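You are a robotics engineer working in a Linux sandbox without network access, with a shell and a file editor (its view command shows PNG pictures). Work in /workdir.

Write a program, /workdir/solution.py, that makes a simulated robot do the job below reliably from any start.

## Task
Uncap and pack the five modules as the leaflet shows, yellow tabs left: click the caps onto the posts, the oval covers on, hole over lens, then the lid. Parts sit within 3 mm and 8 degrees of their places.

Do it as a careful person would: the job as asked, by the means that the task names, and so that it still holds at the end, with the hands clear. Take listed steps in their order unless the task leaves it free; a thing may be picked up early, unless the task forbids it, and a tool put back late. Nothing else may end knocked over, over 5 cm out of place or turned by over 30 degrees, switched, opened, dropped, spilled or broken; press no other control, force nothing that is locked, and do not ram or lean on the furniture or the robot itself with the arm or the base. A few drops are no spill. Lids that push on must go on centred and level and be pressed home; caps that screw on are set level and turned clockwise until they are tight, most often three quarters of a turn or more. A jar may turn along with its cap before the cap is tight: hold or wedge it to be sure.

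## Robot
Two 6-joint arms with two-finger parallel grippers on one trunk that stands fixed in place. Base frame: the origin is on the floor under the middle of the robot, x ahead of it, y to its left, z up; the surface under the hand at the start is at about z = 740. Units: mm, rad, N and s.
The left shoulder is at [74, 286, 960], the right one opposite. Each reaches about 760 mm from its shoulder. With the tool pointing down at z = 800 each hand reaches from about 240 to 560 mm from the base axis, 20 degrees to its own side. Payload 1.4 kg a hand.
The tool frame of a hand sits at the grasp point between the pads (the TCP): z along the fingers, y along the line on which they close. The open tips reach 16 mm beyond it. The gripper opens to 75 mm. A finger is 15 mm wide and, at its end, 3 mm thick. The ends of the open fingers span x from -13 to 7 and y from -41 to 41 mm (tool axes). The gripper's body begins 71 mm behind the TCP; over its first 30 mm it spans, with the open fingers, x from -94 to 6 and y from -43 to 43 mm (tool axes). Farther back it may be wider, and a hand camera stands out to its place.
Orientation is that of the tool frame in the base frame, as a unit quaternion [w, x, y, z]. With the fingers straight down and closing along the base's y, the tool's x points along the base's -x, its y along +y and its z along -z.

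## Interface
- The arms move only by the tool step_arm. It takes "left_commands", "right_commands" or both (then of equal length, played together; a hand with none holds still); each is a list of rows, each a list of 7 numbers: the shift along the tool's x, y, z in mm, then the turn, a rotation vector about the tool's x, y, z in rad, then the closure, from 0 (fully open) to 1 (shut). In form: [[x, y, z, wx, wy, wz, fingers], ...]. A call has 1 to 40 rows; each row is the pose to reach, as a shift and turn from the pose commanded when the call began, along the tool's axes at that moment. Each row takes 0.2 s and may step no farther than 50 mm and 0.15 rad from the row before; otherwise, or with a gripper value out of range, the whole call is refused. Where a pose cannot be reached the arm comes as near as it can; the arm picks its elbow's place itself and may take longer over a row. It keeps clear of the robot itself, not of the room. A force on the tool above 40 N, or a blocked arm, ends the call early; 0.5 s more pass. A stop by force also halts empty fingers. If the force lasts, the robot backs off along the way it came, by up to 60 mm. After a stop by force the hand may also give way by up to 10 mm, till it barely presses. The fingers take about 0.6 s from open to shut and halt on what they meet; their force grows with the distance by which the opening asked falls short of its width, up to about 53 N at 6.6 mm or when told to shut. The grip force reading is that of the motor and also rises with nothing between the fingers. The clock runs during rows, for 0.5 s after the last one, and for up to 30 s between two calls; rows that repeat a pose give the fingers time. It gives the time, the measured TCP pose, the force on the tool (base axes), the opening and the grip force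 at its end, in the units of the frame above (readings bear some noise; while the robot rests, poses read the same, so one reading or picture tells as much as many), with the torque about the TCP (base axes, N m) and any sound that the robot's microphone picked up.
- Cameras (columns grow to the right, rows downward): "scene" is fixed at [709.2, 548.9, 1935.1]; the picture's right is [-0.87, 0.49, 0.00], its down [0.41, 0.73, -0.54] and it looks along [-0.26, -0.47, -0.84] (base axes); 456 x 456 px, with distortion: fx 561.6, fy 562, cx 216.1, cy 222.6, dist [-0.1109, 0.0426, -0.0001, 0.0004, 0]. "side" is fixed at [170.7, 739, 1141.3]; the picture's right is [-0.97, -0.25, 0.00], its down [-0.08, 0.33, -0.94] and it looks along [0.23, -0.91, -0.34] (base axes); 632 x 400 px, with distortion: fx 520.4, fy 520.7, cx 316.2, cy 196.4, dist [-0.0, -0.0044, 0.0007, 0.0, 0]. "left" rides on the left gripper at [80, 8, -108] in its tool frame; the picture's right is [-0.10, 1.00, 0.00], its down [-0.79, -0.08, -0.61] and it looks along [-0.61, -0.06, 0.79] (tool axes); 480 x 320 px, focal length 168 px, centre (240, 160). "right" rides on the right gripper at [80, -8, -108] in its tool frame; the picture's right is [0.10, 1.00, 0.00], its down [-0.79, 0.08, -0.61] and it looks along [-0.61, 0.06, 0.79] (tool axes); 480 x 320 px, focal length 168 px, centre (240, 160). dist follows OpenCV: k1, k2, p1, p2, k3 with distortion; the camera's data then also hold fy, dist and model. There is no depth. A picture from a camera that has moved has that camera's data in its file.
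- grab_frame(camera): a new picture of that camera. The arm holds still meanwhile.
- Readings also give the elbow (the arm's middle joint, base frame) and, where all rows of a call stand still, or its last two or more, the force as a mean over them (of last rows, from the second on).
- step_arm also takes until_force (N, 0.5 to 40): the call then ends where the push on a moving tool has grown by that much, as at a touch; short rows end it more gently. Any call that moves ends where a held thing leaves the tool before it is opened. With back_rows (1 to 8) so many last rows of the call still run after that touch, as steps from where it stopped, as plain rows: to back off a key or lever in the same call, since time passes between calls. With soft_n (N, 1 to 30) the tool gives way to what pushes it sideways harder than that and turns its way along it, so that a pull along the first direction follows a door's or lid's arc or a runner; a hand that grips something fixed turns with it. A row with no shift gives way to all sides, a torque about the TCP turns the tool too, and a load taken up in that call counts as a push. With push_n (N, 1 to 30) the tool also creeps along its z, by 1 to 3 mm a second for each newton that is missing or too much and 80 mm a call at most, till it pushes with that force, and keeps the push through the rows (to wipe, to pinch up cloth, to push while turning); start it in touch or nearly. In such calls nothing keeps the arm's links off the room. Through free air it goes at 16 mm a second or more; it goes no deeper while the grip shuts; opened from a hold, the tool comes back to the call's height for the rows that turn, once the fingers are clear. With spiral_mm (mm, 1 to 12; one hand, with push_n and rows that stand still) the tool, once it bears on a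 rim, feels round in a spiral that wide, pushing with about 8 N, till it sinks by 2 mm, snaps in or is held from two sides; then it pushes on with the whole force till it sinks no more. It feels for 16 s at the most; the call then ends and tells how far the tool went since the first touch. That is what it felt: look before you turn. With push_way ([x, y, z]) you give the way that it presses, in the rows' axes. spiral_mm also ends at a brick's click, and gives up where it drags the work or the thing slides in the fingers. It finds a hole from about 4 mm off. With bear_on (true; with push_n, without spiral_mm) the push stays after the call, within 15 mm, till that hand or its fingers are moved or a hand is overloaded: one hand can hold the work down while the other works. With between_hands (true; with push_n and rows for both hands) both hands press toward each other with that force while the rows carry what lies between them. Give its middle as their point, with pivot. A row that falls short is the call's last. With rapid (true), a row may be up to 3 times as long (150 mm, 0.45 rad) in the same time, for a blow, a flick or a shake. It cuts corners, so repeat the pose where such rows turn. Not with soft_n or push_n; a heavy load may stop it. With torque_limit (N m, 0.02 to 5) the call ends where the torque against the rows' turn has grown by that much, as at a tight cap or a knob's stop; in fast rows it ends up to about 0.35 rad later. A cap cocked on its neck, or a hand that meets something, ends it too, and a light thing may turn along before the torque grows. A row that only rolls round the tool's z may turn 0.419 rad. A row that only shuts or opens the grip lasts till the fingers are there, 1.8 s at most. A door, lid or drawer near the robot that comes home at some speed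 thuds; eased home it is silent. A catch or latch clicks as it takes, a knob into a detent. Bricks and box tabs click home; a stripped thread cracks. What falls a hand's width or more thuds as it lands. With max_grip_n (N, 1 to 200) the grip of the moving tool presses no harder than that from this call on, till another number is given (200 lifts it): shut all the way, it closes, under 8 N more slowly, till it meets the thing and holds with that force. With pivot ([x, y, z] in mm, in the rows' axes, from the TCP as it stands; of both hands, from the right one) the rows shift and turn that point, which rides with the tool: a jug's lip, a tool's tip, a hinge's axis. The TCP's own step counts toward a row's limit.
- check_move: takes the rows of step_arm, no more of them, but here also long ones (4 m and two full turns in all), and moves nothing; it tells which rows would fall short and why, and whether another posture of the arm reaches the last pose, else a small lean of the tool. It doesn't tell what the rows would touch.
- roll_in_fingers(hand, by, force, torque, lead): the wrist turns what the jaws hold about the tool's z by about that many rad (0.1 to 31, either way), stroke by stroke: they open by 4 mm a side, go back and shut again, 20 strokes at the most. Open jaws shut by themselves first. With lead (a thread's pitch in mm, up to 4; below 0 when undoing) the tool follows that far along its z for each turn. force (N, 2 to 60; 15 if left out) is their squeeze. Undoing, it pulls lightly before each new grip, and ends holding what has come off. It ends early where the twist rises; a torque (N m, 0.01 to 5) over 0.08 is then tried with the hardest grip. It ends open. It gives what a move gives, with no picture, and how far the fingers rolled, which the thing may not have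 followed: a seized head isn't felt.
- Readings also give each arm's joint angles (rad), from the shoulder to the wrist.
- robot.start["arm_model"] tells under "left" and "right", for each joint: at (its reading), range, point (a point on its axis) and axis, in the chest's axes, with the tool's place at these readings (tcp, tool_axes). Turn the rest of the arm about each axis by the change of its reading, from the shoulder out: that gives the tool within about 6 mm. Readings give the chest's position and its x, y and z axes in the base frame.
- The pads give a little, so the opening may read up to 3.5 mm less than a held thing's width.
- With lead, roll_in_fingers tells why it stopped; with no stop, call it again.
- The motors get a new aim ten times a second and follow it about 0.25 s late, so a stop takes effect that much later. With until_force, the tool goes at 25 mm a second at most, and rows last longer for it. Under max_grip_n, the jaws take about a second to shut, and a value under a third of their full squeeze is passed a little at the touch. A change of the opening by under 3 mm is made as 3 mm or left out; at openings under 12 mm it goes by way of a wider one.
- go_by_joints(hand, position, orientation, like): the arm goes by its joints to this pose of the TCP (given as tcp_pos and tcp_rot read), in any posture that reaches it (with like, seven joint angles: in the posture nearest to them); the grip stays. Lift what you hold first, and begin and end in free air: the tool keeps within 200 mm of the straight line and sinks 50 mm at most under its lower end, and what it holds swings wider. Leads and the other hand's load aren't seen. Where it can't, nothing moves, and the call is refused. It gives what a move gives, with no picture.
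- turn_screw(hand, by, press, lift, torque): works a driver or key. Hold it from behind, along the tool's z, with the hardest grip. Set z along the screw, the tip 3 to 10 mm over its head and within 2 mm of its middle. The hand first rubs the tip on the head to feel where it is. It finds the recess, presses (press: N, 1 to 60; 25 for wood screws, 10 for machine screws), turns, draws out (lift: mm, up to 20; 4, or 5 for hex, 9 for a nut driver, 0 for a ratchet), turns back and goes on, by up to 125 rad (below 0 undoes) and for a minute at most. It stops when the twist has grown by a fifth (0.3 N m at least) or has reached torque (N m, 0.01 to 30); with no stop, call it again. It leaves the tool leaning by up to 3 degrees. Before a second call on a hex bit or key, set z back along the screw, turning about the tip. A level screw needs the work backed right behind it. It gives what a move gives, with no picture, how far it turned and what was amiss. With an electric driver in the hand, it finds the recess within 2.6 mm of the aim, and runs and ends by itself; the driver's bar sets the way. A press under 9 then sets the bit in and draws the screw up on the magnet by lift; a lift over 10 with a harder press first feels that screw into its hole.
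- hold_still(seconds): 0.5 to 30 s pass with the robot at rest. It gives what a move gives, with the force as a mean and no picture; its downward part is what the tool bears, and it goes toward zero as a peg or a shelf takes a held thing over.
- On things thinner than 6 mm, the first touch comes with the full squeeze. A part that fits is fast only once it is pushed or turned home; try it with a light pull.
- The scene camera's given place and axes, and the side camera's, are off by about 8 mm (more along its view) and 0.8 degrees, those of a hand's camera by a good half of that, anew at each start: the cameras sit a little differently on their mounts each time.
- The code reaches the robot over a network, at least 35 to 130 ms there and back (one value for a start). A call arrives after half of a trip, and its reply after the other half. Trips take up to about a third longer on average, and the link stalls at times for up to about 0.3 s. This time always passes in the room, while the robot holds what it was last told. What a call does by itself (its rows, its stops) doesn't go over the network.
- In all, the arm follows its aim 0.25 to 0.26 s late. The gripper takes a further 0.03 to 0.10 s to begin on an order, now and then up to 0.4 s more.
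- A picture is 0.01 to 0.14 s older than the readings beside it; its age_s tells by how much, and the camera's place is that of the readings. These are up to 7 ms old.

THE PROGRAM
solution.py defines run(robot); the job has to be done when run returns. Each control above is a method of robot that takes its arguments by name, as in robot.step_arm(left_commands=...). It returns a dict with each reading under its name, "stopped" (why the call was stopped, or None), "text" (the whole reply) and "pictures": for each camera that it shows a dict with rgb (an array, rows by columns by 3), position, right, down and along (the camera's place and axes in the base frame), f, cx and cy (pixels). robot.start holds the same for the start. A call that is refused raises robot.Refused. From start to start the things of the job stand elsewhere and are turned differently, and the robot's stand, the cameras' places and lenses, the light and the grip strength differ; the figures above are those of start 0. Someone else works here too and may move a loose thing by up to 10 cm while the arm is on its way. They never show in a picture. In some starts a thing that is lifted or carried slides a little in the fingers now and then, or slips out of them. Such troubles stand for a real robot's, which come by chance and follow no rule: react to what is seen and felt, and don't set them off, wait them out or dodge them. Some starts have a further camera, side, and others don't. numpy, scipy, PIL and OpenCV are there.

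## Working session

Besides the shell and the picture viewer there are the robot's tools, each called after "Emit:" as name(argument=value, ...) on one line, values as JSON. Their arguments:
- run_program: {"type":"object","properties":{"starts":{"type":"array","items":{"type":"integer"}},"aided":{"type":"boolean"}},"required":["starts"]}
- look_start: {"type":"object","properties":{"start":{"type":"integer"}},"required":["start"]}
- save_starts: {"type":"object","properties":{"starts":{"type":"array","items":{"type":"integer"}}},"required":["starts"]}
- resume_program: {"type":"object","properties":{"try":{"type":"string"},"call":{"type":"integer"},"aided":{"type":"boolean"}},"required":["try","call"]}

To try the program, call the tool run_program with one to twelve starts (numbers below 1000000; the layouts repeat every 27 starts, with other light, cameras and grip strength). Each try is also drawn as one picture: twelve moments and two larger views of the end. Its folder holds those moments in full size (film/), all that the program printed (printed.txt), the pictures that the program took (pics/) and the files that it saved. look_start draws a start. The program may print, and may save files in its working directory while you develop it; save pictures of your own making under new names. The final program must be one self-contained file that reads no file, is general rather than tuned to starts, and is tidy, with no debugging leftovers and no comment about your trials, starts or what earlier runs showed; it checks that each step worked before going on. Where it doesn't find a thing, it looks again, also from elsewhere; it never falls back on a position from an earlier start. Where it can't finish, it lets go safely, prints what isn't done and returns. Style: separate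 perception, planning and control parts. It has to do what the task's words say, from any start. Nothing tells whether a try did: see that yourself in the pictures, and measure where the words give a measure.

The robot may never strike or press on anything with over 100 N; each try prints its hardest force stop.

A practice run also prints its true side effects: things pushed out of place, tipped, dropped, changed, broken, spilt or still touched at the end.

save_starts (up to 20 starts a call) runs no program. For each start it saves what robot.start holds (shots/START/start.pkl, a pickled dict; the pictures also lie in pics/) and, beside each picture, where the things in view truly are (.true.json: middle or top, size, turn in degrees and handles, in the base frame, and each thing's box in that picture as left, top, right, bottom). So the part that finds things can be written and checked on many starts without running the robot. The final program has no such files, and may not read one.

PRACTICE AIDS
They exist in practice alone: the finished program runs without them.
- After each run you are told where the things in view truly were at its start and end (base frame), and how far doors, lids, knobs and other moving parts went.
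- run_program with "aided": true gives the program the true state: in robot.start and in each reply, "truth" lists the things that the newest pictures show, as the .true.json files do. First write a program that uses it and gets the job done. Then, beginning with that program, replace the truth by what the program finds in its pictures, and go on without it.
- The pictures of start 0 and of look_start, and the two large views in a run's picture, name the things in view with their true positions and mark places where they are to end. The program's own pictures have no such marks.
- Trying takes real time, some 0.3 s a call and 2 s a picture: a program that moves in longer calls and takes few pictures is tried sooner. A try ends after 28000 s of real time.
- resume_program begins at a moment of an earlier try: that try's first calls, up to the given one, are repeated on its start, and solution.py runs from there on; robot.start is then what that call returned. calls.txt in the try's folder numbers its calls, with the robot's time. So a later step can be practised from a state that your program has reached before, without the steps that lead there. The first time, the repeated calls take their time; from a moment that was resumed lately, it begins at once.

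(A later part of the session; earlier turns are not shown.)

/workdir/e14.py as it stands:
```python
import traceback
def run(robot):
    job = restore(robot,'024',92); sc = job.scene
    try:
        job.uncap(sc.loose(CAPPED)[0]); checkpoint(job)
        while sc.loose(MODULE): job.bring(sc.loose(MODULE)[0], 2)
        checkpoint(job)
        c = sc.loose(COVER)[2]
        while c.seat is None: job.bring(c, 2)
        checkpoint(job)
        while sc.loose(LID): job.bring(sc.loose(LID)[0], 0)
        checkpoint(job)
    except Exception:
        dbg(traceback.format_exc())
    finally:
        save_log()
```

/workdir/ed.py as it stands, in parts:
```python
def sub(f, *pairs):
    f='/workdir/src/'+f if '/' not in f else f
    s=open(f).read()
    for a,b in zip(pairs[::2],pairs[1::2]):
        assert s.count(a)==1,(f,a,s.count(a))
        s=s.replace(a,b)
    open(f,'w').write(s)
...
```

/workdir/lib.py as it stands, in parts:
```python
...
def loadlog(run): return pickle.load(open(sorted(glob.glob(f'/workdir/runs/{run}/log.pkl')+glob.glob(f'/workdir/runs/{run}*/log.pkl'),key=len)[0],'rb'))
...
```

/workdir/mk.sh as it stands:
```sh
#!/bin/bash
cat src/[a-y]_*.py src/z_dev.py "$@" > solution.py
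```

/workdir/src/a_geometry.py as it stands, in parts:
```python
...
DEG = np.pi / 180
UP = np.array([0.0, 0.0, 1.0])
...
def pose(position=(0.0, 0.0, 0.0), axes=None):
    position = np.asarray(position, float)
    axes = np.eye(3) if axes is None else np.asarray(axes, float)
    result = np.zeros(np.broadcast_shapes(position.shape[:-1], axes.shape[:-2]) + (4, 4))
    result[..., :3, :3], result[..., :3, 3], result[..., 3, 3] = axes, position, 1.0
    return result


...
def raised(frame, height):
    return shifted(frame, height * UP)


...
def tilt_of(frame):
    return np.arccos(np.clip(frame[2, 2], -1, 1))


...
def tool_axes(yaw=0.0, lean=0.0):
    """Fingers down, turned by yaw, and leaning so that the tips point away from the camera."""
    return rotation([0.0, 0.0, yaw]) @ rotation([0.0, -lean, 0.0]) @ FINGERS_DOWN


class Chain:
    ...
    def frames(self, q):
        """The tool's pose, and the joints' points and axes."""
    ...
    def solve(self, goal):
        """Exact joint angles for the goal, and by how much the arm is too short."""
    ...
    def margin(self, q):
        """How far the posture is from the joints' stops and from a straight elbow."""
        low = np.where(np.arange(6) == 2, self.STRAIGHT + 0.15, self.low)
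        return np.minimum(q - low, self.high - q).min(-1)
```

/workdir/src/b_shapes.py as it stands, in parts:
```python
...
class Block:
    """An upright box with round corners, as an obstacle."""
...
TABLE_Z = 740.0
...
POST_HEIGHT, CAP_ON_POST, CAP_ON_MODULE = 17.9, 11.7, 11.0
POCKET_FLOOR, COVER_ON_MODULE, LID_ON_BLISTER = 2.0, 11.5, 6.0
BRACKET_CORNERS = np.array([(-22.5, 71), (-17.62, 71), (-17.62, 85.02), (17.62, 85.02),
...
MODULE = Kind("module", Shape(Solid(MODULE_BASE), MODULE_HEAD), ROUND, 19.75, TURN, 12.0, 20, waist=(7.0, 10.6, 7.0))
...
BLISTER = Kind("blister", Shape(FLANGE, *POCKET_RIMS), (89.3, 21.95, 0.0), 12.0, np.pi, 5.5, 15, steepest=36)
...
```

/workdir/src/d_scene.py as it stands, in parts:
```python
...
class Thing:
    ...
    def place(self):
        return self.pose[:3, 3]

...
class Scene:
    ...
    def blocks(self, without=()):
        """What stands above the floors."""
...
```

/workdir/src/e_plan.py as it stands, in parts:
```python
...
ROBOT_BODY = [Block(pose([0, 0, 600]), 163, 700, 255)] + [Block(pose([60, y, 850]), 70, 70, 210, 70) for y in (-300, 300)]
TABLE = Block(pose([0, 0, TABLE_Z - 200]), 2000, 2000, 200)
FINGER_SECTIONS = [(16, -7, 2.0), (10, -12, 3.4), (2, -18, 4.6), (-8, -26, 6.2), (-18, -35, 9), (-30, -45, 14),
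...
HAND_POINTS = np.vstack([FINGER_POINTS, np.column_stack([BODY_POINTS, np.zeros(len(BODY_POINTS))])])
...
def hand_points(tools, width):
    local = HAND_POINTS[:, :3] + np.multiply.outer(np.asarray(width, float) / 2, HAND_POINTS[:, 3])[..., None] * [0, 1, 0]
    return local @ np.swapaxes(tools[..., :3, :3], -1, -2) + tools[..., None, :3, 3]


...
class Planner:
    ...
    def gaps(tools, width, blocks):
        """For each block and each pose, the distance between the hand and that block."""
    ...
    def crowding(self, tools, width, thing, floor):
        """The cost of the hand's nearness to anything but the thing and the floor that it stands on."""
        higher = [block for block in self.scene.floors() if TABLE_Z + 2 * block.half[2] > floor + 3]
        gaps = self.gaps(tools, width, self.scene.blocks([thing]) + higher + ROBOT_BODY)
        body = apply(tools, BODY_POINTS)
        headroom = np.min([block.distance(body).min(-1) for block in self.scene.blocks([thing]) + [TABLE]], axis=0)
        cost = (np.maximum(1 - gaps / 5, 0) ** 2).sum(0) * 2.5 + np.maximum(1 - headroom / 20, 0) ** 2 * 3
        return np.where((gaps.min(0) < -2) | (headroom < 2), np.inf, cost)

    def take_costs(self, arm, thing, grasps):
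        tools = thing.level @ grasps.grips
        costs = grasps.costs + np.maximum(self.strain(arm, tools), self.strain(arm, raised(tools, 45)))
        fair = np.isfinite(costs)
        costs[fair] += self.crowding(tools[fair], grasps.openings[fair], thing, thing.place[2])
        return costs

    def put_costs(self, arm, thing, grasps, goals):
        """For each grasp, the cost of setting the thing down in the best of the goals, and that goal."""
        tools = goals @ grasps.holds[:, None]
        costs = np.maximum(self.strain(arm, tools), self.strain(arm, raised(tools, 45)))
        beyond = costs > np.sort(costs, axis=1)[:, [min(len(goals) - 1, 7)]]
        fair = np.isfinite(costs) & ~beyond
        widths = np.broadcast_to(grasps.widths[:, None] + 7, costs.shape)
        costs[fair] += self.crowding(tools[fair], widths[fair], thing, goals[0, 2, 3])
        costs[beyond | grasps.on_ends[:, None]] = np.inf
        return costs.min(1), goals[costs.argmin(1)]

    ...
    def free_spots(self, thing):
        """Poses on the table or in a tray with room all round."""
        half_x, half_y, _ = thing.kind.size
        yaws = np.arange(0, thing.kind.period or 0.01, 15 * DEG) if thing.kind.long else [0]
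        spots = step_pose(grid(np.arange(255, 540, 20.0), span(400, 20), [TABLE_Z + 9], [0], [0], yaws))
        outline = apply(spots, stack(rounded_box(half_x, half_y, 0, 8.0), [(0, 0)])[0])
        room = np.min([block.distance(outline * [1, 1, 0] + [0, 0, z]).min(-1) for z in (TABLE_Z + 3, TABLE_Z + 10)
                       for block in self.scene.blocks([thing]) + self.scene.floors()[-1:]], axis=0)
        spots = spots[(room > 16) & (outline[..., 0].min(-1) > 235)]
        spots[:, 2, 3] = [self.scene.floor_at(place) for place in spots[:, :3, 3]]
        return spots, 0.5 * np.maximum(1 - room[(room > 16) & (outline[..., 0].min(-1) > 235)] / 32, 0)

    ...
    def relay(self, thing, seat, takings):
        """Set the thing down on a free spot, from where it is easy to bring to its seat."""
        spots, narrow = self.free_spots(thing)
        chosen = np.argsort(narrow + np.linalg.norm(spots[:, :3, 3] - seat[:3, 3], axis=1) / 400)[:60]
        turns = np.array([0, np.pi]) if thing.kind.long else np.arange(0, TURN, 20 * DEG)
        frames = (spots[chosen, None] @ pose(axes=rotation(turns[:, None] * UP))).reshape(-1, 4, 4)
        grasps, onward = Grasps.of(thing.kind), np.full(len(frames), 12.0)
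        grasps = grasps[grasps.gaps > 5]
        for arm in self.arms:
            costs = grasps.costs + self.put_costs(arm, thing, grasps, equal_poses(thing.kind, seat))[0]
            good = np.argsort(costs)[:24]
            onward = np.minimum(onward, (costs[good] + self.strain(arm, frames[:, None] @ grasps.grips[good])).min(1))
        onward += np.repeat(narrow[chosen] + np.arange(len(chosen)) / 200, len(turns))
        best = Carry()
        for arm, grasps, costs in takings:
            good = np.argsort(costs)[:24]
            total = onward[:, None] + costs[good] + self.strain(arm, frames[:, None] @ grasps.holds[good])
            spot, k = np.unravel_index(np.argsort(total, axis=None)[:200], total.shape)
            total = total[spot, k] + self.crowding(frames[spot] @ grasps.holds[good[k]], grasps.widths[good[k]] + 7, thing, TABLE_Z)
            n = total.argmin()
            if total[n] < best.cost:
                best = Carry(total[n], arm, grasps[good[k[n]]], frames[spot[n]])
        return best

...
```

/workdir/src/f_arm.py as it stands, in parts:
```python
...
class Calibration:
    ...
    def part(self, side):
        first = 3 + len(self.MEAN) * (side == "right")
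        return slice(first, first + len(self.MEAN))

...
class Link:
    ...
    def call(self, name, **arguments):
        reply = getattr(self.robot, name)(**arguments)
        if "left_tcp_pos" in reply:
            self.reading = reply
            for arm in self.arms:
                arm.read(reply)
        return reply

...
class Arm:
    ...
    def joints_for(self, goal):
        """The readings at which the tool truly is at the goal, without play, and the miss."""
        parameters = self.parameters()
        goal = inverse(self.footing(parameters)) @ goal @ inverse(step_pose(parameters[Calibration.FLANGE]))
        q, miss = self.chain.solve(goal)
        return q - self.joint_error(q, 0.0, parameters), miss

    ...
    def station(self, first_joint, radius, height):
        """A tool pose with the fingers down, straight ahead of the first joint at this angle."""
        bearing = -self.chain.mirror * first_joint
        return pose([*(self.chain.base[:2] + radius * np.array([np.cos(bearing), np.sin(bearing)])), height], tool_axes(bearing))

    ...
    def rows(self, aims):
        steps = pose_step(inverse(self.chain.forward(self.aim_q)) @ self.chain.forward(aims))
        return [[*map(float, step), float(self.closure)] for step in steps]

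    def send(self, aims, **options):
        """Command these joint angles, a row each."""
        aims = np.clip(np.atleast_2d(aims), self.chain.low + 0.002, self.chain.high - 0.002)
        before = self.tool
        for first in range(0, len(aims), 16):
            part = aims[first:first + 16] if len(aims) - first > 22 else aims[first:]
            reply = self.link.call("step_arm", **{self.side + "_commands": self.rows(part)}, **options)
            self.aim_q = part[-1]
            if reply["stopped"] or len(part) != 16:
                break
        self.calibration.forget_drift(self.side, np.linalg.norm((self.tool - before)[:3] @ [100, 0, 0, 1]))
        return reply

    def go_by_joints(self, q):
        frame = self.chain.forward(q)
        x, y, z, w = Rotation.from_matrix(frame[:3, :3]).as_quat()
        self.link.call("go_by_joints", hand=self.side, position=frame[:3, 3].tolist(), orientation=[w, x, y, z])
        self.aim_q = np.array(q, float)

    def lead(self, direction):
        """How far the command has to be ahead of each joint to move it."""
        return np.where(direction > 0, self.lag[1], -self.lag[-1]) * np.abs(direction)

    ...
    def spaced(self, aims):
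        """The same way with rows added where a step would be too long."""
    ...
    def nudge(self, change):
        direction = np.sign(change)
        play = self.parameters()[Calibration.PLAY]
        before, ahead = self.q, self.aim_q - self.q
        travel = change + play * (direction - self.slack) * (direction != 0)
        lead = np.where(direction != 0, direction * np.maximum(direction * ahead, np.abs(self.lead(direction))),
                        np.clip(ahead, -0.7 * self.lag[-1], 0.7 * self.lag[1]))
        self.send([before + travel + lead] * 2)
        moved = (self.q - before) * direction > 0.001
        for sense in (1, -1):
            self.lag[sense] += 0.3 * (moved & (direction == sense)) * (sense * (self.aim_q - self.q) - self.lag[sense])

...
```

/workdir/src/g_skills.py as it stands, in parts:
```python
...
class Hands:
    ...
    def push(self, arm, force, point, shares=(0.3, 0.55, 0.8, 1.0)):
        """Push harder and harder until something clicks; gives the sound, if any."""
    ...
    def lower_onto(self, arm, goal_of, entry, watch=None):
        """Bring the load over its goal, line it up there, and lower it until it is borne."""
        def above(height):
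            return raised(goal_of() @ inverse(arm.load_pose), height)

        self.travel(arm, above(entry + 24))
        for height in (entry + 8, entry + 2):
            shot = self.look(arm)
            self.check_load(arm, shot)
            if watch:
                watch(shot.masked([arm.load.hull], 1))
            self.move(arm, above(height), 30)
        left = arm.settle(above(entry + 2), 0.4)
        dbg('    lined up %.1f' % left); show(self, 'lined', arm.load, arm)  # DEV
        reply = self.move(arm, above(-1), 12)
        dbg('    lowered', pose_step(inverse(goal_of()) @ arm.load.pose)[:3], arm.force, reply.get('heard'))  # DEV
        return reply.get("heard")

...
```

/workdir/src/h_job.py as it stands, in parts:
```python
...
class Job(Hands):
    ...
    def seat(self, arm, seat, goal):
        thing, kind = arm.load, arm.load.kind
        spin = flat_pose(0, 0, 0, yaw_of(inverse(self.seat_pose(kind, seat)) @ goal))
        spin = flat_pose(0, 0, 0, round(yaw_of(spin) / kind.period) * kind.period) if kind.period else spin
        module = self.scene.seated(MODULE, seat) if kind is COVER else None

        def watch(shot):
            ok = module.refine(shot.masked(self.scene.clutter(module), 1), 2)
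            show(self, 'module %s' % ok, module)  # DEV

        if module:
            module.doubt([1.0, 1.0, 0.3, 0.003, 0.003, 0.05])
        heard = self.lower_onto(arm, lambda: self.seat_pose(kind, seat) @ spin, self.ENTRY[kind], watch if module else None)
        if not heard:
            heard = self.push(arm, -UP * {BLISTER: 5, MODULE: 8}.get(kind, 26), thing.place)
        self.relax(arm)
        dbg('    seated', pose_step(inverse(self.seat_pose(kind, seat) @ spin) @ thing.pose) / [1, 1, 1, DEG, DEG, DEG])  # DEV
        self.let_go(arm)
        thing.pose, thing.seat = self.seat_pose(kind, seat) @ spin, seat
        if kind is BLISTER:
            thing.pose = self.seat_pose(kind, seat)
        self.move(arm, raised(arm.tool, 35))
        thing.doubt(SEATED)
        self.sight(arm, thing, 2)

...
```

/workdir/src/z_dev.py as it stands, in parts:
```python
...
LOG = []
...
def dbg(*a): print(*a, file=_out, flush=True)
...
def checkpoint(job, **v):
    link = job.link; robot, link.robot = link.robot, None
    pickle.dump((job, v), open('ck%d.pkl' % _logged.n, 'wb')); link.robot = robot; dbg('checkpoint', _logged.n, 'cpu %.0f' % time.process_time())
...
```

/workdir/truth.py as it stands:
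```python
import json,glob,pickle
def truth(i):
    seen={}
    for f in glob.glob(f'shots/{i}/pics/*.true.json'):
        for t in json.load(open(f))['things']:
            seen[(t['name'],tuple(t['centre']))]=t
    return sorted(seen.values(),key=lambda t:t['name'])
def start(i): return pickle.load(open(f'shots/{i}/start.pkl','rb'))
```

View /workdir/v/a.png

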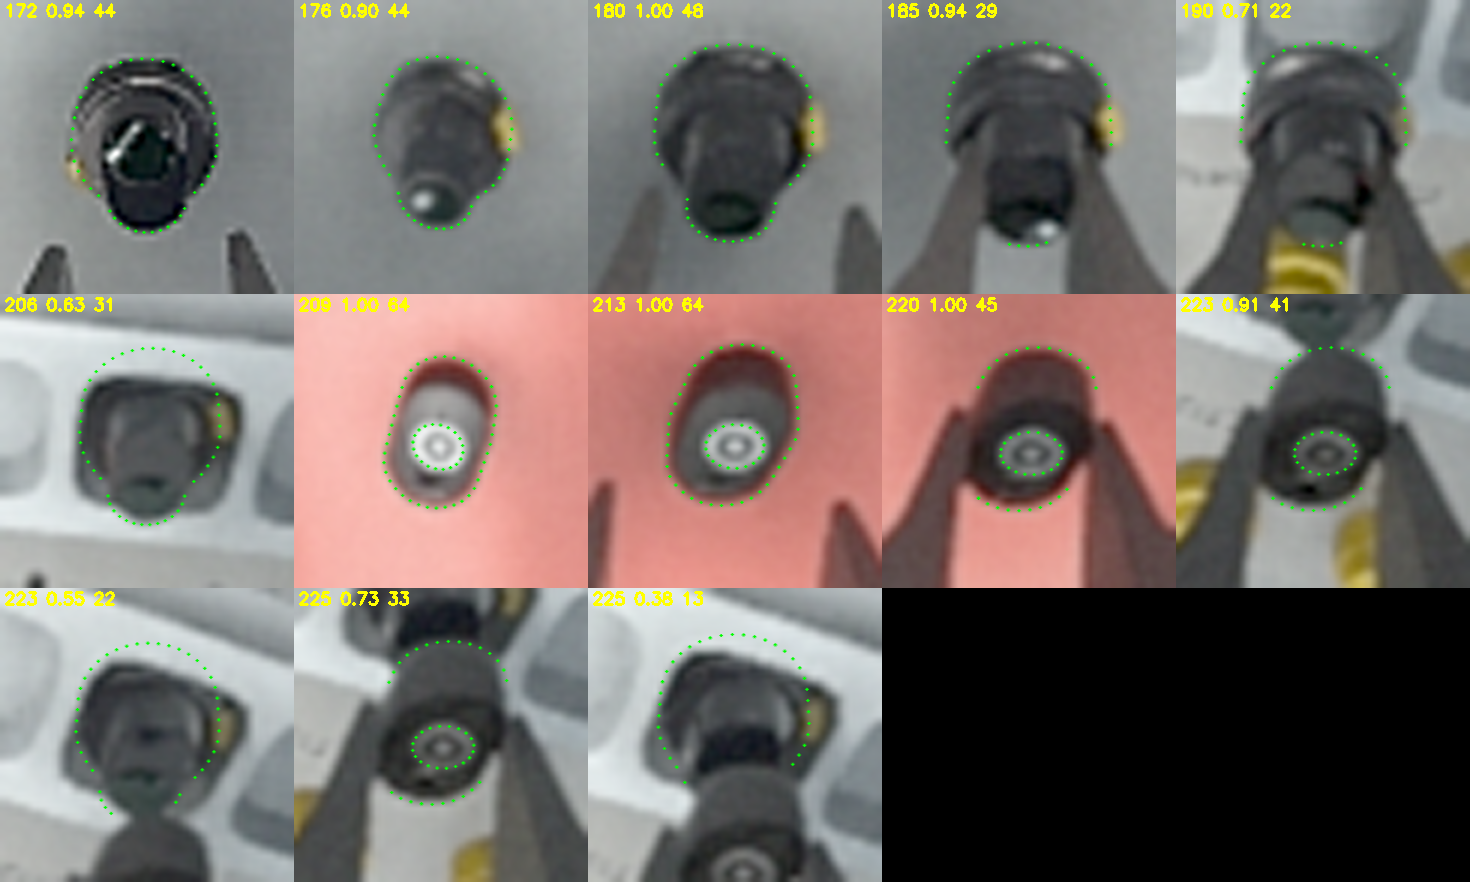

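```bash
cd /workdir && cat > t.py <<'E'
from lib import *
L=loadlog('027')
for e,nx in zip(L[:-1],L[1:]):
    if e['name']=='step_arm' and 'right_commands' in e['args'] and e['n']>160:
        r=e['reply']; a=e['arms']['right']; print(e['n'],len(e['args']['right_commands']),r.get('right_force'),a['tool'][:3,3].round(1),((nx['arms']['right']['aim']-a['q'])*1000).round(), r['right_joint angles'][2])
print([e for e in L if e['n']==181][0]['reply']['text'][:600])
print(np.array([e for e in L if e['n']==181][0]['args']['right_commands']))
E
python t.py
```

```text
161 6 [1.3, 2.0, -1.5] [390.2 -51.7 865.9] [ -8. -17.  11.  27. -19. -15.] 0.0
162 16 [0.0, 0.3, -3.3] [ 439.7 -320.8  836.2] [ -5. -31. -17.  23.  15.  18.] 0.0
163 9 [-0.6, -0.6, -2.5] [ 320.7 -444.2  897.3] [ -0. -16. -29.  26.  14.  13.] 0.0
174 16 [4.3, 0.0, 1.1] [ 339.1 -268.1  869.5] [  5. -30.  20. -29. -16. -20.] 0.0
175 21 [2.2, 1.8, -0.9] [ 231.4 -110.3  830.4] [  7. -20.   9. -17. -16.  -7.] 0.0
177 9 [-2.7, -1.4, 0.7] [255.6 -87.9 794.7] [ -7.  19. -21. -23. -13. -12.] 0.0
179 5 [-0.9, 0.4, 2.8] [255.1 -87.5 781.2] [ -8.  21.  10. -24. -12.   9.] 0.0
181 6 [0.0, 0.1, 2.4] [255.2 -87.5 778.7] [ -6.  52.  21. -66. -14.  15.] 0.0
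182 2 [-0.5, -0.7, 2.7] [257.2 -85.1 770.8] [ -5.  53.   9. -64. -13.  16.] 0.0
183 2 [-1.4, -0.2, 2.7] [257.4 -85.  770.8] [ -5.  53.   8. -62. -13.  12.] 0.0
184 6 [-0.1, 0.5, -4.0] [256.2 -86.4 802.2] [ -3.   1.  -6. -28. -14.  11.] 0.0
186 16 [-3.6, -2.2, 0.7] [291.9 -73.6 836.6] [ -9.  40.  -6. -49.  10.  34.] 0.0
187 16 [0.9, 0.7, 1.8] [343.3 -18.2 823.8] [ -7.  47.  26. -52.  14.  15.] 0.0
189 9 [0.0, 0.0, 2.2] [343.8 -20.2 806.9] [  6.  47.  22. -51.  10.  13.] 0.0
191 6 [-0.2, -0.6, 2.1] [342.3 -20.1 800.7] [  5.  43.  29. -65. -12.  13.] 0.0
192 2 [-1.1, -2.6, 0.6] [342.5 -19.1 795.3] [  3.  45.   9. -63. -14.  13.] 0.0
193 2 [-1.2, -1.8, 0.2] [342.3 -19.5 794.9] [  4.  47.   9. -30. -11. -11.] 0.0
194 2 [-1.7, -1.0, 0.7] [342.2 -19.6 794.2] [  4.  47.   9. -29. -11.  -6.] 0.0
195 2 [-0.5, -1.0, -0.1] [342.2 -19.7 794.2] [  4.  29.   9. -29. -11. -10.] 0.0
196 2 [-0.9, -1.0, -0.5] [342.2 -19.7 794.2] [  4.  28.   9. -30. -11.  13.] 0.0
197 2 [-0.1, -0.8, 0.2] [342.2 -19.7 794.2] [  4.  28.   9. -29. -11.  13.] 0.0
198 11 [-0.7, 1.3, 1.2] [343.3 -19.2 784.2] [ -5.  47.  22. -55. -11.  11.] 0.0
199 4 [0.5, 0.2, 6.5] [341.2 -21.4 780.2] [ -6.  51.  22. -40.  -8.   9.] 0.0
200 4 [1.5, 1.2, 7.0] [341.  -21.5 779.7] [ -6.  59.  28. -32.  -7.   6.] 0.0
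201 4 [0.8, 0.7, 8.2] [340.7 -21.7 779.2] [ -7.  68.  34. -23.  -5.   5.] 0.0
202 4 [1.0, 1.8, 9.1] [340.4 -21.7 778.9] [ -6.  75.  38. -16.  -2.   4.] 0.0
203 3 [-2.2, -0.1, -2.1] [340.9 -21.7 780.1] [-1.  7.  2. -6. -4.  2.] 0.0
204 2 [-0.4, -0.1, -1.4] [339.8 -23.  780.1] [  0.   8.   2. -13.  -4.   2.] 0.0
205 7 [0.5, -0.5, -2.9] [338.4 -24.4 820.7] [ -1. -22.  -1. -17.  -4.   4.] 0.0
207 16 [1.5, 1.2, -2.4] [ 428.1 -215.6  830.2] [ -7. -16.   8. -11.  10.  24.] 0.0
208 7 [0.8, 0.1, -2.9] [ 433.7 -258.6  830.5] [ -5. -12.  10. -19.   5.  12.] 0.0
210 9 [3.9, 1.1, -1.1] [ 407.  -261.1  805.5] [ -1.  -7.  30. -60. -16.  11.] 0.0
212 6 [-0.4, -0.7, 1.3] [ 401.4 -260.6  786.2] [  6.  49.  19. -60. -15.  16.] 0.0
214 7 [0.3, -1.2, 2.2] [ 403.8 -259.2  774.7] [  5.  52.  22. -60. -21.   9.] 0.0
215 2 [-2.1, 0.0, 2.2] [ 402.3 -258.1  770.1] [  6.  53.   8. -58. -17.   9.] 0.0
216 2 [-0.4, 0.5, 1.2] [ 401.8 -259.1  770.1] [  6.  33.   9. -34.  15.  -3.] 0.0
217 2 [-1.0, -0.2, 1.8] [ 402.2 -258.8  770.1] [  6.  47.   9. -33. -18.  19.] 0.0
218 2 [-0.1, -0.7, 0.8] [ 402.3 -258.5  770.1] [  7.  47.   9. -33. -16.  17.] 0.0
219 6 [-0.2, -0.9, -2.8] [ 402.6 -258.5  801.4] [  3.  -8.  -2. -19. -14.   8.] 0.0
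221 16 [-5.4, -2.2, 0.5] [ 381.7 -104.1  820.5] [  5.  43.  -7. -60. -17. -16.] 0.0
222 13 [-2.2, -1.1, 2.1] [340.1 -21.2 817.5] [  2.  43.  18. -57. -13.  -9.] 0.0
224 7 [0.1, -0.2, 2.7] [342.1 -20.5 804.3] [ -6.  48.  23. -58. -19.  15.] 0.0
226 5 [-0.7, 0.2, 2.2] [343.7 -20.1 798.5] [ -6.  47.  25. -55. -15.  17.] 0.0
227 2 [-1.9, 0.5, 1.2] [336.9 -26.  796.2] [ -6.  48.   9.  -8. -17.   6.] 0.0
228 2 [-0.8, 0.1, 2.9] [339.6 -23.7 794.4] [ -5.  47.   9. -57. -13.  -6.] 0.0
time_s: 360.0
left_tcp_pos: [321.9, 449.2, 901.2]
left_tcp_rot: [0.022, -0.28, 0.96, -0.003]
left_force: [4.1, 1.1, -0.6]
left_wrist_torque: [0.0, 0.1, 0.01]
left_gripper_width: 22.0
left_finger_force: 0.0
left_joint angles: [-0.532, 0.279, 0.0, 1.815, 1.005, 1.555, 0.035]
left_elbow: [140.1, 347.2, 1214.0]
right_tcp_pos: [243.2, -72.0, 780.3]
right_tcp_rot: [-0.097, 0.899, -0.407, -0.133]
right_force: [0.0, 0.1, 2.4]
right_wrist_torque: [-0.07, 0.01, -0.01]
right_gripper_width: 26.4
right_finger_force: 0.1
right_joint angles: [0.862, 0.311, 0.0, 2.332, 0.384, 1.262, -1.41]
right_elbow: [125.1
[[ 1.53  2.25  5.62 -0.01  0.    0.    0.65]
 [ 1.42  1.57  9.46 -0.   -0.01 -0.    0.65]
 [ 2.95  1.2  11.38 -0.   -0.    0.    0.65]
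 [ 2.95  1.2  11.38 -0.   -0.    0.    0.65]
 [ 2.95  1.2  11.38 -0.   -0.    0.    0.65]
 [ 2.95  1.2  11.38 -0.   -0.    0.    0.65]]
```

```bash
cd /workdir && cat > e15.py <<'E'
def run(robot):
    job = Job(robot); rng = np.random.default_rng(0); out = []
    arm = job.right
    arm.go_by_joints(arm.chain.solve(arm.station(0.0, 300, 850))[0])
    dbg(LOG[-1]['reply']['text'][-300:], (arm.aim_q - arm.q) * 1000)
    t = LOG[-1]['reply']['time_s']
    arm.go_by_joints(arm.q.copy()); dbg('zero move', LOG[-1]['reply']['time_s'] - t, (arm.aim_q - arm.q) * 1000)
    t = LOG[-1]['reply']['time_s']
    arm.go_by_joints(arm.q.copy()); dbg('zero move', LOG[-1]['reply']['time_s'] - t, (arm.aim_q - arm.q) * 1000)
    while len(out) < 700:
        T = pose([rng.uniform(165, 290), rng.uniform(-500, 80), rng.uniform(745, 880)], tool_axes(rng.uniform(-np.pi, np.pi), rng.uniform(-20, 45) * DEG))
        q, short = arm.chain.solve(T)
        if short > 0 or arm.chain.margin(q) < 0.05: continue
        g = job.planner.gaps(T[None], 40., ROBOT_BODY).min()
        if g < -25 or g > 70: continue
        path = np.linspace(arm.aim_q, q, 6)[1:]
        r = robot.check_move(right_commands=[[*row[:6], 0.45] for row in arm.rows(path)])
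        out.append((T, q, g, r['text']))
    pickle.dump(out, open('body.pkl', 'wb'))
    for o in out[:8]: dbg(o[2], o[3])
E
./mk.sh e15.py
```

```text
(no output)
```

Emit:
run_program(starts=[24], aided=true)

```text
start 24: the program ran to its end; ended at 57 s after 703 calls; force stops 0; side effects: none; picture: runs/028_start24/film.png
truly, at the start (base frame, mm): blister strip middle [310.0, -299.0, 746.0], turned -86.0 degrees; sample module middle [412.0, 304.0, 758.0], turned -71.0 degrees; sample module middle [379.0, 205.0, 758.0], turned -166.0 degrees; sample module middle [338.0, 271.0, 758.0], turned 4.0 degrees; sample module middle [295.0, 338.0, 758.0], turned -126.0 degrees; sample module middle [261.0, 236.0, 758.0], turned 54.0 degrees; round transport cap middle [412.0, 304.0, 765.0], turned -71.0 degrees; oval face cover middle [406.0, -262.0, 753.0], turned 169.0 degrees; round transport cap middle [379.0, 205.0, 765.0], turned -166.0 degrees; oval face cover middle [461.0, -327.0, 753.0], turned 99.0 degrees; round transport cap middle [338.0, 271.0, 765.0], turned 4.0 degrees; oval face cover middle [616.0, -304.0, 745.0], turned 54.0 degrees; round transport cap middle [295.0, 338.0, 765.0], turned -126.0 degrees; oval face cover middle [477.0, -455.0, 745.0], turned 40.0 degrees; round transport cap middle [261.0, 236.0, 765.0], turned 54.0 degrees; oval face cover middle [475.0, -400.0, 753.0], turned 17.0 degrees
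truly, at the end (base frame, mm): blister strip middle [310.0, -299.0, 746.0], turned -86.0 degrees; sample module middle [412.0, 304.0, 758.0], turned -71.0 degrees; sample module middle [379.0, 205.0, 758.0], turned -166.0 degrees; sample module middle [338.0, 271.0, 758.0], turned 4.0 degrees; sample module middle [295.0, 338.0, 758.0], turned -126.0 degrees; sample module middle [261.0, 236.0, 758.0], turned 54.0 degrees; round transport cap middle [412.0, 304.0, 765.0], turned -71.0 degrees; oval face cover middle [406.0, -262.0, 753.0], turned 169.0 degrees; round transport cap middle [379.0, 205.0, 765.0], turned -166.0 degrees; oval face cover middle [461.0, -327.0, 753.0], turned 99.0 degrees; round transport cap middle [338.0, 271.0, 765.0], turned 4.0 degrees; oval face cover middle [616.0, -304.0, 745.0], turned 54.0 degrees; round transport cap middle [295.0, 338.0, 765.0], turned -126.0 degrees; oval face cover middle [477.0, -455.0, 745.0], turned 40.0 degrees; round transport cap middle [261.0, 236.0, 765.0], turned 54.0 degrees; oval face cover middle [475.0, -400.0, 753.0], turned 17.0 degrees
```

```bash
cd /workdir && cat runs/028*/dev.txt | cut -c1-400
```

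```text
ight_wrist_torque: [0.03, 0.1, -0.01]
right_gripper_width: 75.2
right_finger_force: 0.0
right_joint angles: [-0.005, 0.372, 0.0, 1.888, 0.913, 1.566, 0.037]
right_elbow: [176.0, -301.1, 1206.1]
chest position: [-0.1, -0.2, 959.8]
chest axes: [[1.0, 0.0, 0.0], [0.0, 1.0, -0.0001], [0.0, 0.0001, 1.0]] [  5.5   12.84   7.69 -52.5    4.47 -37.1 ]
zero move 0.8 [ 1.43  0.81  0.37 22.73  0.33 19.91]
zero move 0.8 [ 0.14  1.14 -0.36  0.32 -0.08 -3.98]
-2.208724013040296 every row is in reach
-17.4251095099998 right hand would fall short: row 5 (row 5: the arm would meet the robot's body; short by 33.0 mm and 0.227 rad; no clear posture reaches the last pose from here)
29.530234960405817 right hand would fall short: row 4, 5 (row 4: the arm would meet the other arm; short by 84.0 mm and 0.227 rad; no clear posture reaches the last pose from here; it does with the tool turned by [0.244, -0.105, 0.0] rad about the base axes)
29.632786304288288 every row is in reach
36.64523754711781 every row is in reach
-9.516573375458414 right hand would fall short: row 5 (row 5: the arm would meet the robot's body; short by 28.0 mm and 0.297 rad; no clear posture reaches the last pose from here)
4.981156573401677 every row is in reach
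57.37443394219143 every row is in reach
```

```bash
cd /workdir && cat > t.py <<'E'
from lib import *
import re
D=pickle.load(open('runs/028_start24/body.pkl','rb'))
ok=[d for d in D if 'every row' in d[3]]
bad=[d for d in D if "robot's body" in d[3] and 'no clear posture' in d[3] and 'other arm' not in d[3]]
print(len(ok),len(bad),len(D))
g0=np.array([d[2] for d in ok]); g1=np.array([d[2] for d in bad])
b=np.arange(-25,75,5); print(b);print(np.histogram(g0,b)[0]);print(np.histogram(g1,b)[0])
for d in sorted(bad,key=lambda d:-d[2])[:25]:
    T=d[0]; P=hand_points(T[None],40.)[0]; k=P[:,0].argmin(); print('%.0f'%d[2],T[:3,3].round(),'yaw %.0f lean %.0f'%(np.arctan2(-T[0,1],T[1,1])/DEG,180-tilt_of(T)/DEG),P[k].round(),HAND_POINTS[k,:3],d[1],re.search(r'short by [\d.]+',d[3]).group(0))
print()
for d in sorted(ok,key=lambda d:d[2])[:15]:
    T=d[0]; P=hand_points(T[None],40.)[0]; k=P[:,0].argmin(); print('%.0f'%d[2],T[:3,3].round(),'yaw %.0f lean %.0f'%(np.arctan2(-T[0,1],T[1,1])/DEG,180-tilt_of(T)/DEG),P[k].round(),HAND_POINTS[k,:3])
E
python t.py
```

```text
370 183 700
[-25 -20 -15 -10  -5   0   5  10  15  20  25  30  35  40  45  50  55  60  65  70]
[ 5  7 19 11 18 16 18 22 37 39 22 14 21 23 20 23 25 18 12]
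[23 30 30 33 26 23  7  9  0  2  0  0  0  0  0  0  0  0  0]
21 [ 237. -254.  779.] yaw 117 lean 22 [ 161. -225.  884.] [-94.  55. -75.] [ 0.15  0.09  2.63  0.54  1.21 -1.91] short by 5.0
20 [ 223. -421.  801.] yaw 80 lean 9 [ 170. -405.  876.] [  6.  55. -75.] [-0.29 -0.01  2.68  0.45  1.73 -1.68] short by 3.0
14 [ 234. -119.  798.] yaw 117 lean 14 [151. -78. 893.] [-94.  55. -75.] [ 0.82  0.18  2.41  0.48  1.35 -1.22] short by 7.0
14 [ 236. -422.  790.] yaw -148 lean 15 [ 146. -413.  887.] [-94. -55. -75.] [-0.6   0.12  2.52  0.61  1.81  1.99] short by 14.0
13 [ 225. -193.  806.] yaw -60 lean 19 [134. -81. 898.] [ 104.  -22. -134.] [ 0.65 -0.01  2.58  0.62  1.9   1.7 ] short by 4.0
13 [ 200. -396.  860.] yaw 64 lean 15 [ 122. -508.  963.] [ 104.   22. -134.] [-0.6  -0.29  2.54  0.93  1.31 -1.73] short by 4.0
13 [ 219. -325.  821.] yaw 74 lean 22 [ 153. -354.  921.] [   6.   55. -110.] [-0.28 -0.24  2.69  0.69  1.19 -1.57] short by 5.0
12 [239.  18. 748.] yaw 116 lean 33 [173.  28. 862.] [-94.  55. -75.] [ 0.93  0.57  2.15  0.14  1.06 -1.03] short by 3.0
11 [ 233. -193.  767.] yaw 118 lean 24 [ 158. -171.  873.] [-94.  55. -75.] [ 0.42  0.17  2.62  0.39  1.15 -1.65] short by 12.0
10 [ 224. -178.  797.] yaw 92 lean 25 [ 167. -126.  905.] [-94.  55. -75.] [ 0.51 -0.07  2.7   0.3   1.19 -1.05] short by 4.0
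10 [ 210. -160.  819.] yaw 114 lean 23 [ 137. -130.  926.] [-94.  55. -75.] [ 0.63 -0.09  2.58  0.55  1.17 -1.34] short by 11.0
10 [ 199. -321.  838.] yaw 59 lean 15 [ 141. -374.  963.] [ 104.   22. -102.] [ 0.28 -0.04  2.55  0.81  1.74 -0.74] short by 7.0
10 [ 205. -391.  836.] yaw -110 lean 18 [ 131. -436.  936.] [-94. -55. -75.] [-0.51 -0.26  2.63  0.72  1.87  1.39] short by 9.0
10 [ 203. -283.  839.] yaw -66 lean 14 [ 129. -170.  943.] [ 104.  -22. -134.] [ 0.11 -0.4   2.7   0.77  1.81  1.25] short by 8.0
8 [ 198. -220.  866.] yaw 118 lean 8 [  98. -151.  962.] [ -94.   55. -110.] [ 0.92 -0.24  2.54  0.9   1.7  -1.14] short by 8.0
7 [196.  -7. 828.] yaw -53 lean 14 [132.  41. 952.] [ 104.  -22. -102.] [0.89 0.29 2.21 0.59 1.34 1.81] short by 12.0
6 [ 193. -155.  858.] yaw 88 lean 12 [ 139. -143.  933.] [  6.  55. -75.] [ 1.02  0.16  2.22  0.95  1.67 -0.5 ] short by 15.0
5 [ 222. -133.  746.] yaw 95 lean 42 [ 165. -119.  865.] [-94.  55. -75.] [ 0.48  0.31  2.81 -0.32  0.9  -1.05] short by 6.0
5 [210. -32. 761.] yaw -63 lean 16 [157.  22. 888.] [ 104.  -22. -102.] [0.79 0.44 2.4  0.22 1.31 1.89] short by 6.0
5 [ 221. -368.  770.] yaw 64 lean 2 [ 154. -457.  899.] [ 104.   22. -134.] [-0.19  0.08  2.72  0.33  1.53 -1.32] short by 4.0
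5 [ 204. -462.  819.] yaw -119 lean 29 [ 133. -476.  930.] [-94. -55. -75.] [-0.65 -0.05  2.56  0.54  2.07  1.4 ] short by 7.0
5 [ 214. -211.  812.] yaw 115 lean 12 [ 132. -166.  905.] [-94.  55. -75.] [ 0.57 -0.13  2.65  0.6   1.36 -1.44] short by 12.0
5 [ 209. -393.  751.] yaw -62 lean 16 [ 156. -340.  878.] [ 104.  -22. -102.] [-0.73  0.51  2.35  0.54  1.48  0.34] short by 5.0
4 [ 208. -324.  819.] yaw 40 lean 20 [  84. -400.  910.] [ 104.   22. -134.] [-0.24 -0.41  2.8   0.54  1.29 -0.92] short by 7.0
4 [ 209. -373.  843.] yaw -115 lean 10 [ 113. -451.  935.] [ -94.  -55. -110.] [-0.86 -0.14  2.58  0.77  1.42  1.14] short by 11.0

-25 [ 186. -421.  831.] yaw -25 lean 15 [  54. -383.  933.] [ 104.  -22. -134.]
-24 [ 236. -489.  748.] yaw -148 lean 5 [ 134. -488.  832.] [-94. -55. -75.]
-23 [ 167. -441.  822.] yaw -76 lean 1 [ 112. -450.  897.] [  6. -55. -75.]
-22 [ 271. -448.  766.] yaw 6 lean 17 [ 131. -441.  864.] [ 104.   22. -134.]
-20 [ 203. -345.  787.] yaw -10 lean 3 [ 102. -349.  894.] [ 104.  -22. -102.]
-19 [ 264. -230.  844.] yaw 24 lean 44 [ 101. -278.  869.] [ 104.   22. -134.]
-19 [ 223. -471.  747.] yaw -145 lean 16 [ 135. -466.  845.] [-94. -55. -75.]
-18 [ 167. -454.  855.] yaw -94 lean 22 [ 108. -510.  959.] [-94. -55. -75.]
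-17 [ 178. -452.  808.] yaw -93 lean 2 [ 119. -540.  886.] [-94. -55. -75.]
-16 [ 240. -491.  802.] yaw 19 lean 30 [  85. -521.  867.] [ 104.   22. -134.]
-16 [ 226. -401.  777.] yaw 41 lean 19 [ 104. -478.  870.] [ 104.   22. -134.]
-15 [ 215. -207.  870.] yaw 56 lean 33 [ 108. -327.  927.] [ 104.   22. -134.]
-15 [ 215. -361.  770.] yaw -16 lean 3 [ 102. -351.  898.] [ 104.  -22. -134.]
-14 [ 175. -480.  751.] yaw -19 lean 3 [  64. -466.  880.] [ 104.  -22. -134.]
-14 [ 272. -229.  857.] yaw 9 lean 42 [ 104. -233.  887.] [ 104.   22. -134.]
```

```bash
cd /workdir
python - <<'E'
from ed import *
sub('f_arm.py','''            self.aim_q = part[-1]
            if reply["stopped"] or len(part) != 16:
                break
''','''            self.aim_q = part[-1]
            if "out of reach" in reply["text"]:
                reply = {**reply, "stopped": reply["stopped"] or "out of reach"}
            if reply["stopped"]:
                self.go_by_joints(self.q)
            if reply["stopped"] or len(part) != 16:
                break
''','''    def lead(self, direction):''','''    def clears_body(self, goal):
        rows = self.rows(np.linspace(self.aim_q, self.joints_for(goal)[0], 6)[1:])
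        text = self.link.call("check_move", **{self.side + "_commands": rows})["text"]
        return "robot's body" not in text or "no clear posture" not in text

    def lead(self, direction):''','self.send([before + travel + lead] * 2)','self.send(self.spaced([before + travel + lead] * 2))')
sub('e_plan.py','''        gaps = self.gaps(tools, width, self.scene.blocks([thing]) + higher + ROBOT_BODY)
''','''        gaps = self.gaps(tools, width, self.scene.blocks([thing]) + higher)
''','''        return np.where((gaps.min(0) < -2) | (headroom < 2), np.inf, cost)
''','''        return np.where((gaps.min(0) < -2) | (headroom < 2), np.inf, cost)

    def cramped(self, tools):
        return self.gaps(tools, 40.0, ROBOT_BODY).min(0) < 23
''','''        costs[fair] += self.crowding(tools[fair], grasps.openings[fair], thing, thing.place[2])
        return costs
''','''        costs[fair] += self.crowding(tools[fair], grasps.openings[fair], thing, thing.place[2])
        gaps = self.gaps(tools, 40.0, ROBOT_BODY).min(0)
        roomy = np.where(gaps > BODY_GAP, costs, np.inf)
        if roomy.min() > 4:
            costs = np.where((gaps > -25) & (gaps <= BODY_GAP), costs + 2 - gaps / BODY_GAP, np.inf)
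            for k in np.argsort(costs)[:30]:
                if costs[k] < roomy.min() + 1 and arm.clears_body(tools[k]) and arm.clears_body(raised(tools[k], 40)):
                    roomy[k] = costs[k]
        return roomy
''','''        costs[beyond | grasps.on_ends[:, None]] = np.inf
''','''        costs[fair] += np.where(self.cramped(tools[fair]), np.inf, 0)
        costs[beyond | grasps.on_ends[:, None]] = np.inf
''','''            total = total[spot, k] + self.crowding(frames[spot] @ grasps.holds[good[k]], grasps.widths[good[k]] + 7, thing, TABLE_Z)
''','''            tools = frames[spot] @ grasps.holds[good[k]]
            total = total[spot, k] + self.crowding(tools, grasps.widths[good[k]] + 7, thing, TABLE_Z)
            total[self.cramped(tools)] = np.inf
''','TABLE = Block(','BODY_GAP = 23.0                 # any nearer to its body, and the robot may refuse a pose\nTABLE = Block(','.min(0) < 23','.min(0) <= BODY_GAP',
'np.arange(255, 540, 20.0)','np.arange(275, 540, 20.0)')
sub('h_job.py','''        if not heard:
            heard = self.push(arm, -UP * {BLISTER: 5, MODULE: 8}.get(kind, 26), thing.place)''','''        if not heard:
            heard = self.push(arm, -UP * {BLISTER: 5, MODULE: 4}.get(kind, 26), thing.place)''')
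sub('b_shapes.py','2.0, 11.5, 6.0','1.0, 11.5, 6.0')
sub('g_skills.py','''        dbg('    lined up %.1f' % left);''','''        checkpoint(self, arm=arm.side, goal=goal_of())  # DEV
        dbg('    lined up %.1f' % left);''')
E
./mk.sh e14.py
```

```text
(no output)
```

Emit:
resume_program(try="024_start24", call=92, aided=true)

```text
start 24: the program ran to its end; ended at 459 s after 196 calls; force stops 0; side effects: none; picture: runs/029_start24/film.png
truly, at the start (base frame, mm): blister strip middle [310.0, -299.0, 746.0], turned -86.0 degrees; sample module middle [412.0, 304.0, 758.0], turned -71.0 degrees; sample module middle [379.0, 205.0, 758.0], turned -166.0 degrees; sample module middle [338.0, 271.0, 758.0], turned 4.0 degrees; sample module middle [295.0, 338.0, 758.0], turned -126.0 degrees; sample module middle [261.0, 236.0, 758.0], turned 54.0 degrees; round transport cap middle [412.0, 304.0, 765.0], turned -71.0 degrees; oval face cover middle [406.0, -262.0, 753.0], turned 169.0 degrees; round transport cap middle [379.0, 205.0, 765.0], turned -166.0 degrees; oval face cover middle [461.0, -327.0, 753.0], turned 99.0 degrees; round transport cap middle [338.0, 271.0, 765.0], turned 4.0 degrees; oval face cover middle [616.0, -304.0, 745.0], turned 54.0 degrees; round transport cap middle [295.0, 338.0, 765.0], turned -126.0 degrees; oval face cover middle [477.0, -455.0, 745.0], turned 40.0 degrees; round transport cap middle [261.0, 236.0, 765.0], turned 54.0 degrees; oval face cover middle [475.0, -400.0, 753.0], turned 17.0 degrees
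truly, at the end (base frame, mm): blister strip middle [345.0, -20.0, 756.0], turned -90.0 degrees; sample module middle [379.0, 205.0, 758.0], turned -166.0 degrees; sample module middle [338.0, 271.0, 758.0], turned 4.0 degrees; sample module middle [295.0, 338.0, 758.0], turned -126.0 degrees; sample module middle [345.0, -22.0, 761.0], turned -83.0 degrees; round transport cap middle [412.0, 304.0, 765.0], turned -71.0 degrees; oval face cover middle [345.0, -22.0, 768.0], turned -75.0 degrees; round transport cap middle [379.0, 205.0, 765.0], turned -166.0 degrees; oval face cover middle [461.0, -327.0, 753.0], turned 99.0 degrees; round transport cap middle [338.0, 271.0, 765.0], turned 4.0 degrees; oval face cover middle [616.0, -304.0, 745.0], turned 54.0 degrees; round transport cap middle [295.0, 338.0, 765.0], turned -126.0 degrees; oval face cover middle [477.0, -455.0, 745.0], turned 40.0 degrees; round transport cap middle [420.0, -20.0, 767.0], turned -136.0 degrees; oval face cover middle [475.0, -400.0, 753.0], turned 17.0 degrees; blister lid middle [205.0, -382.0, 750.0], turned 67.0 degrees
```

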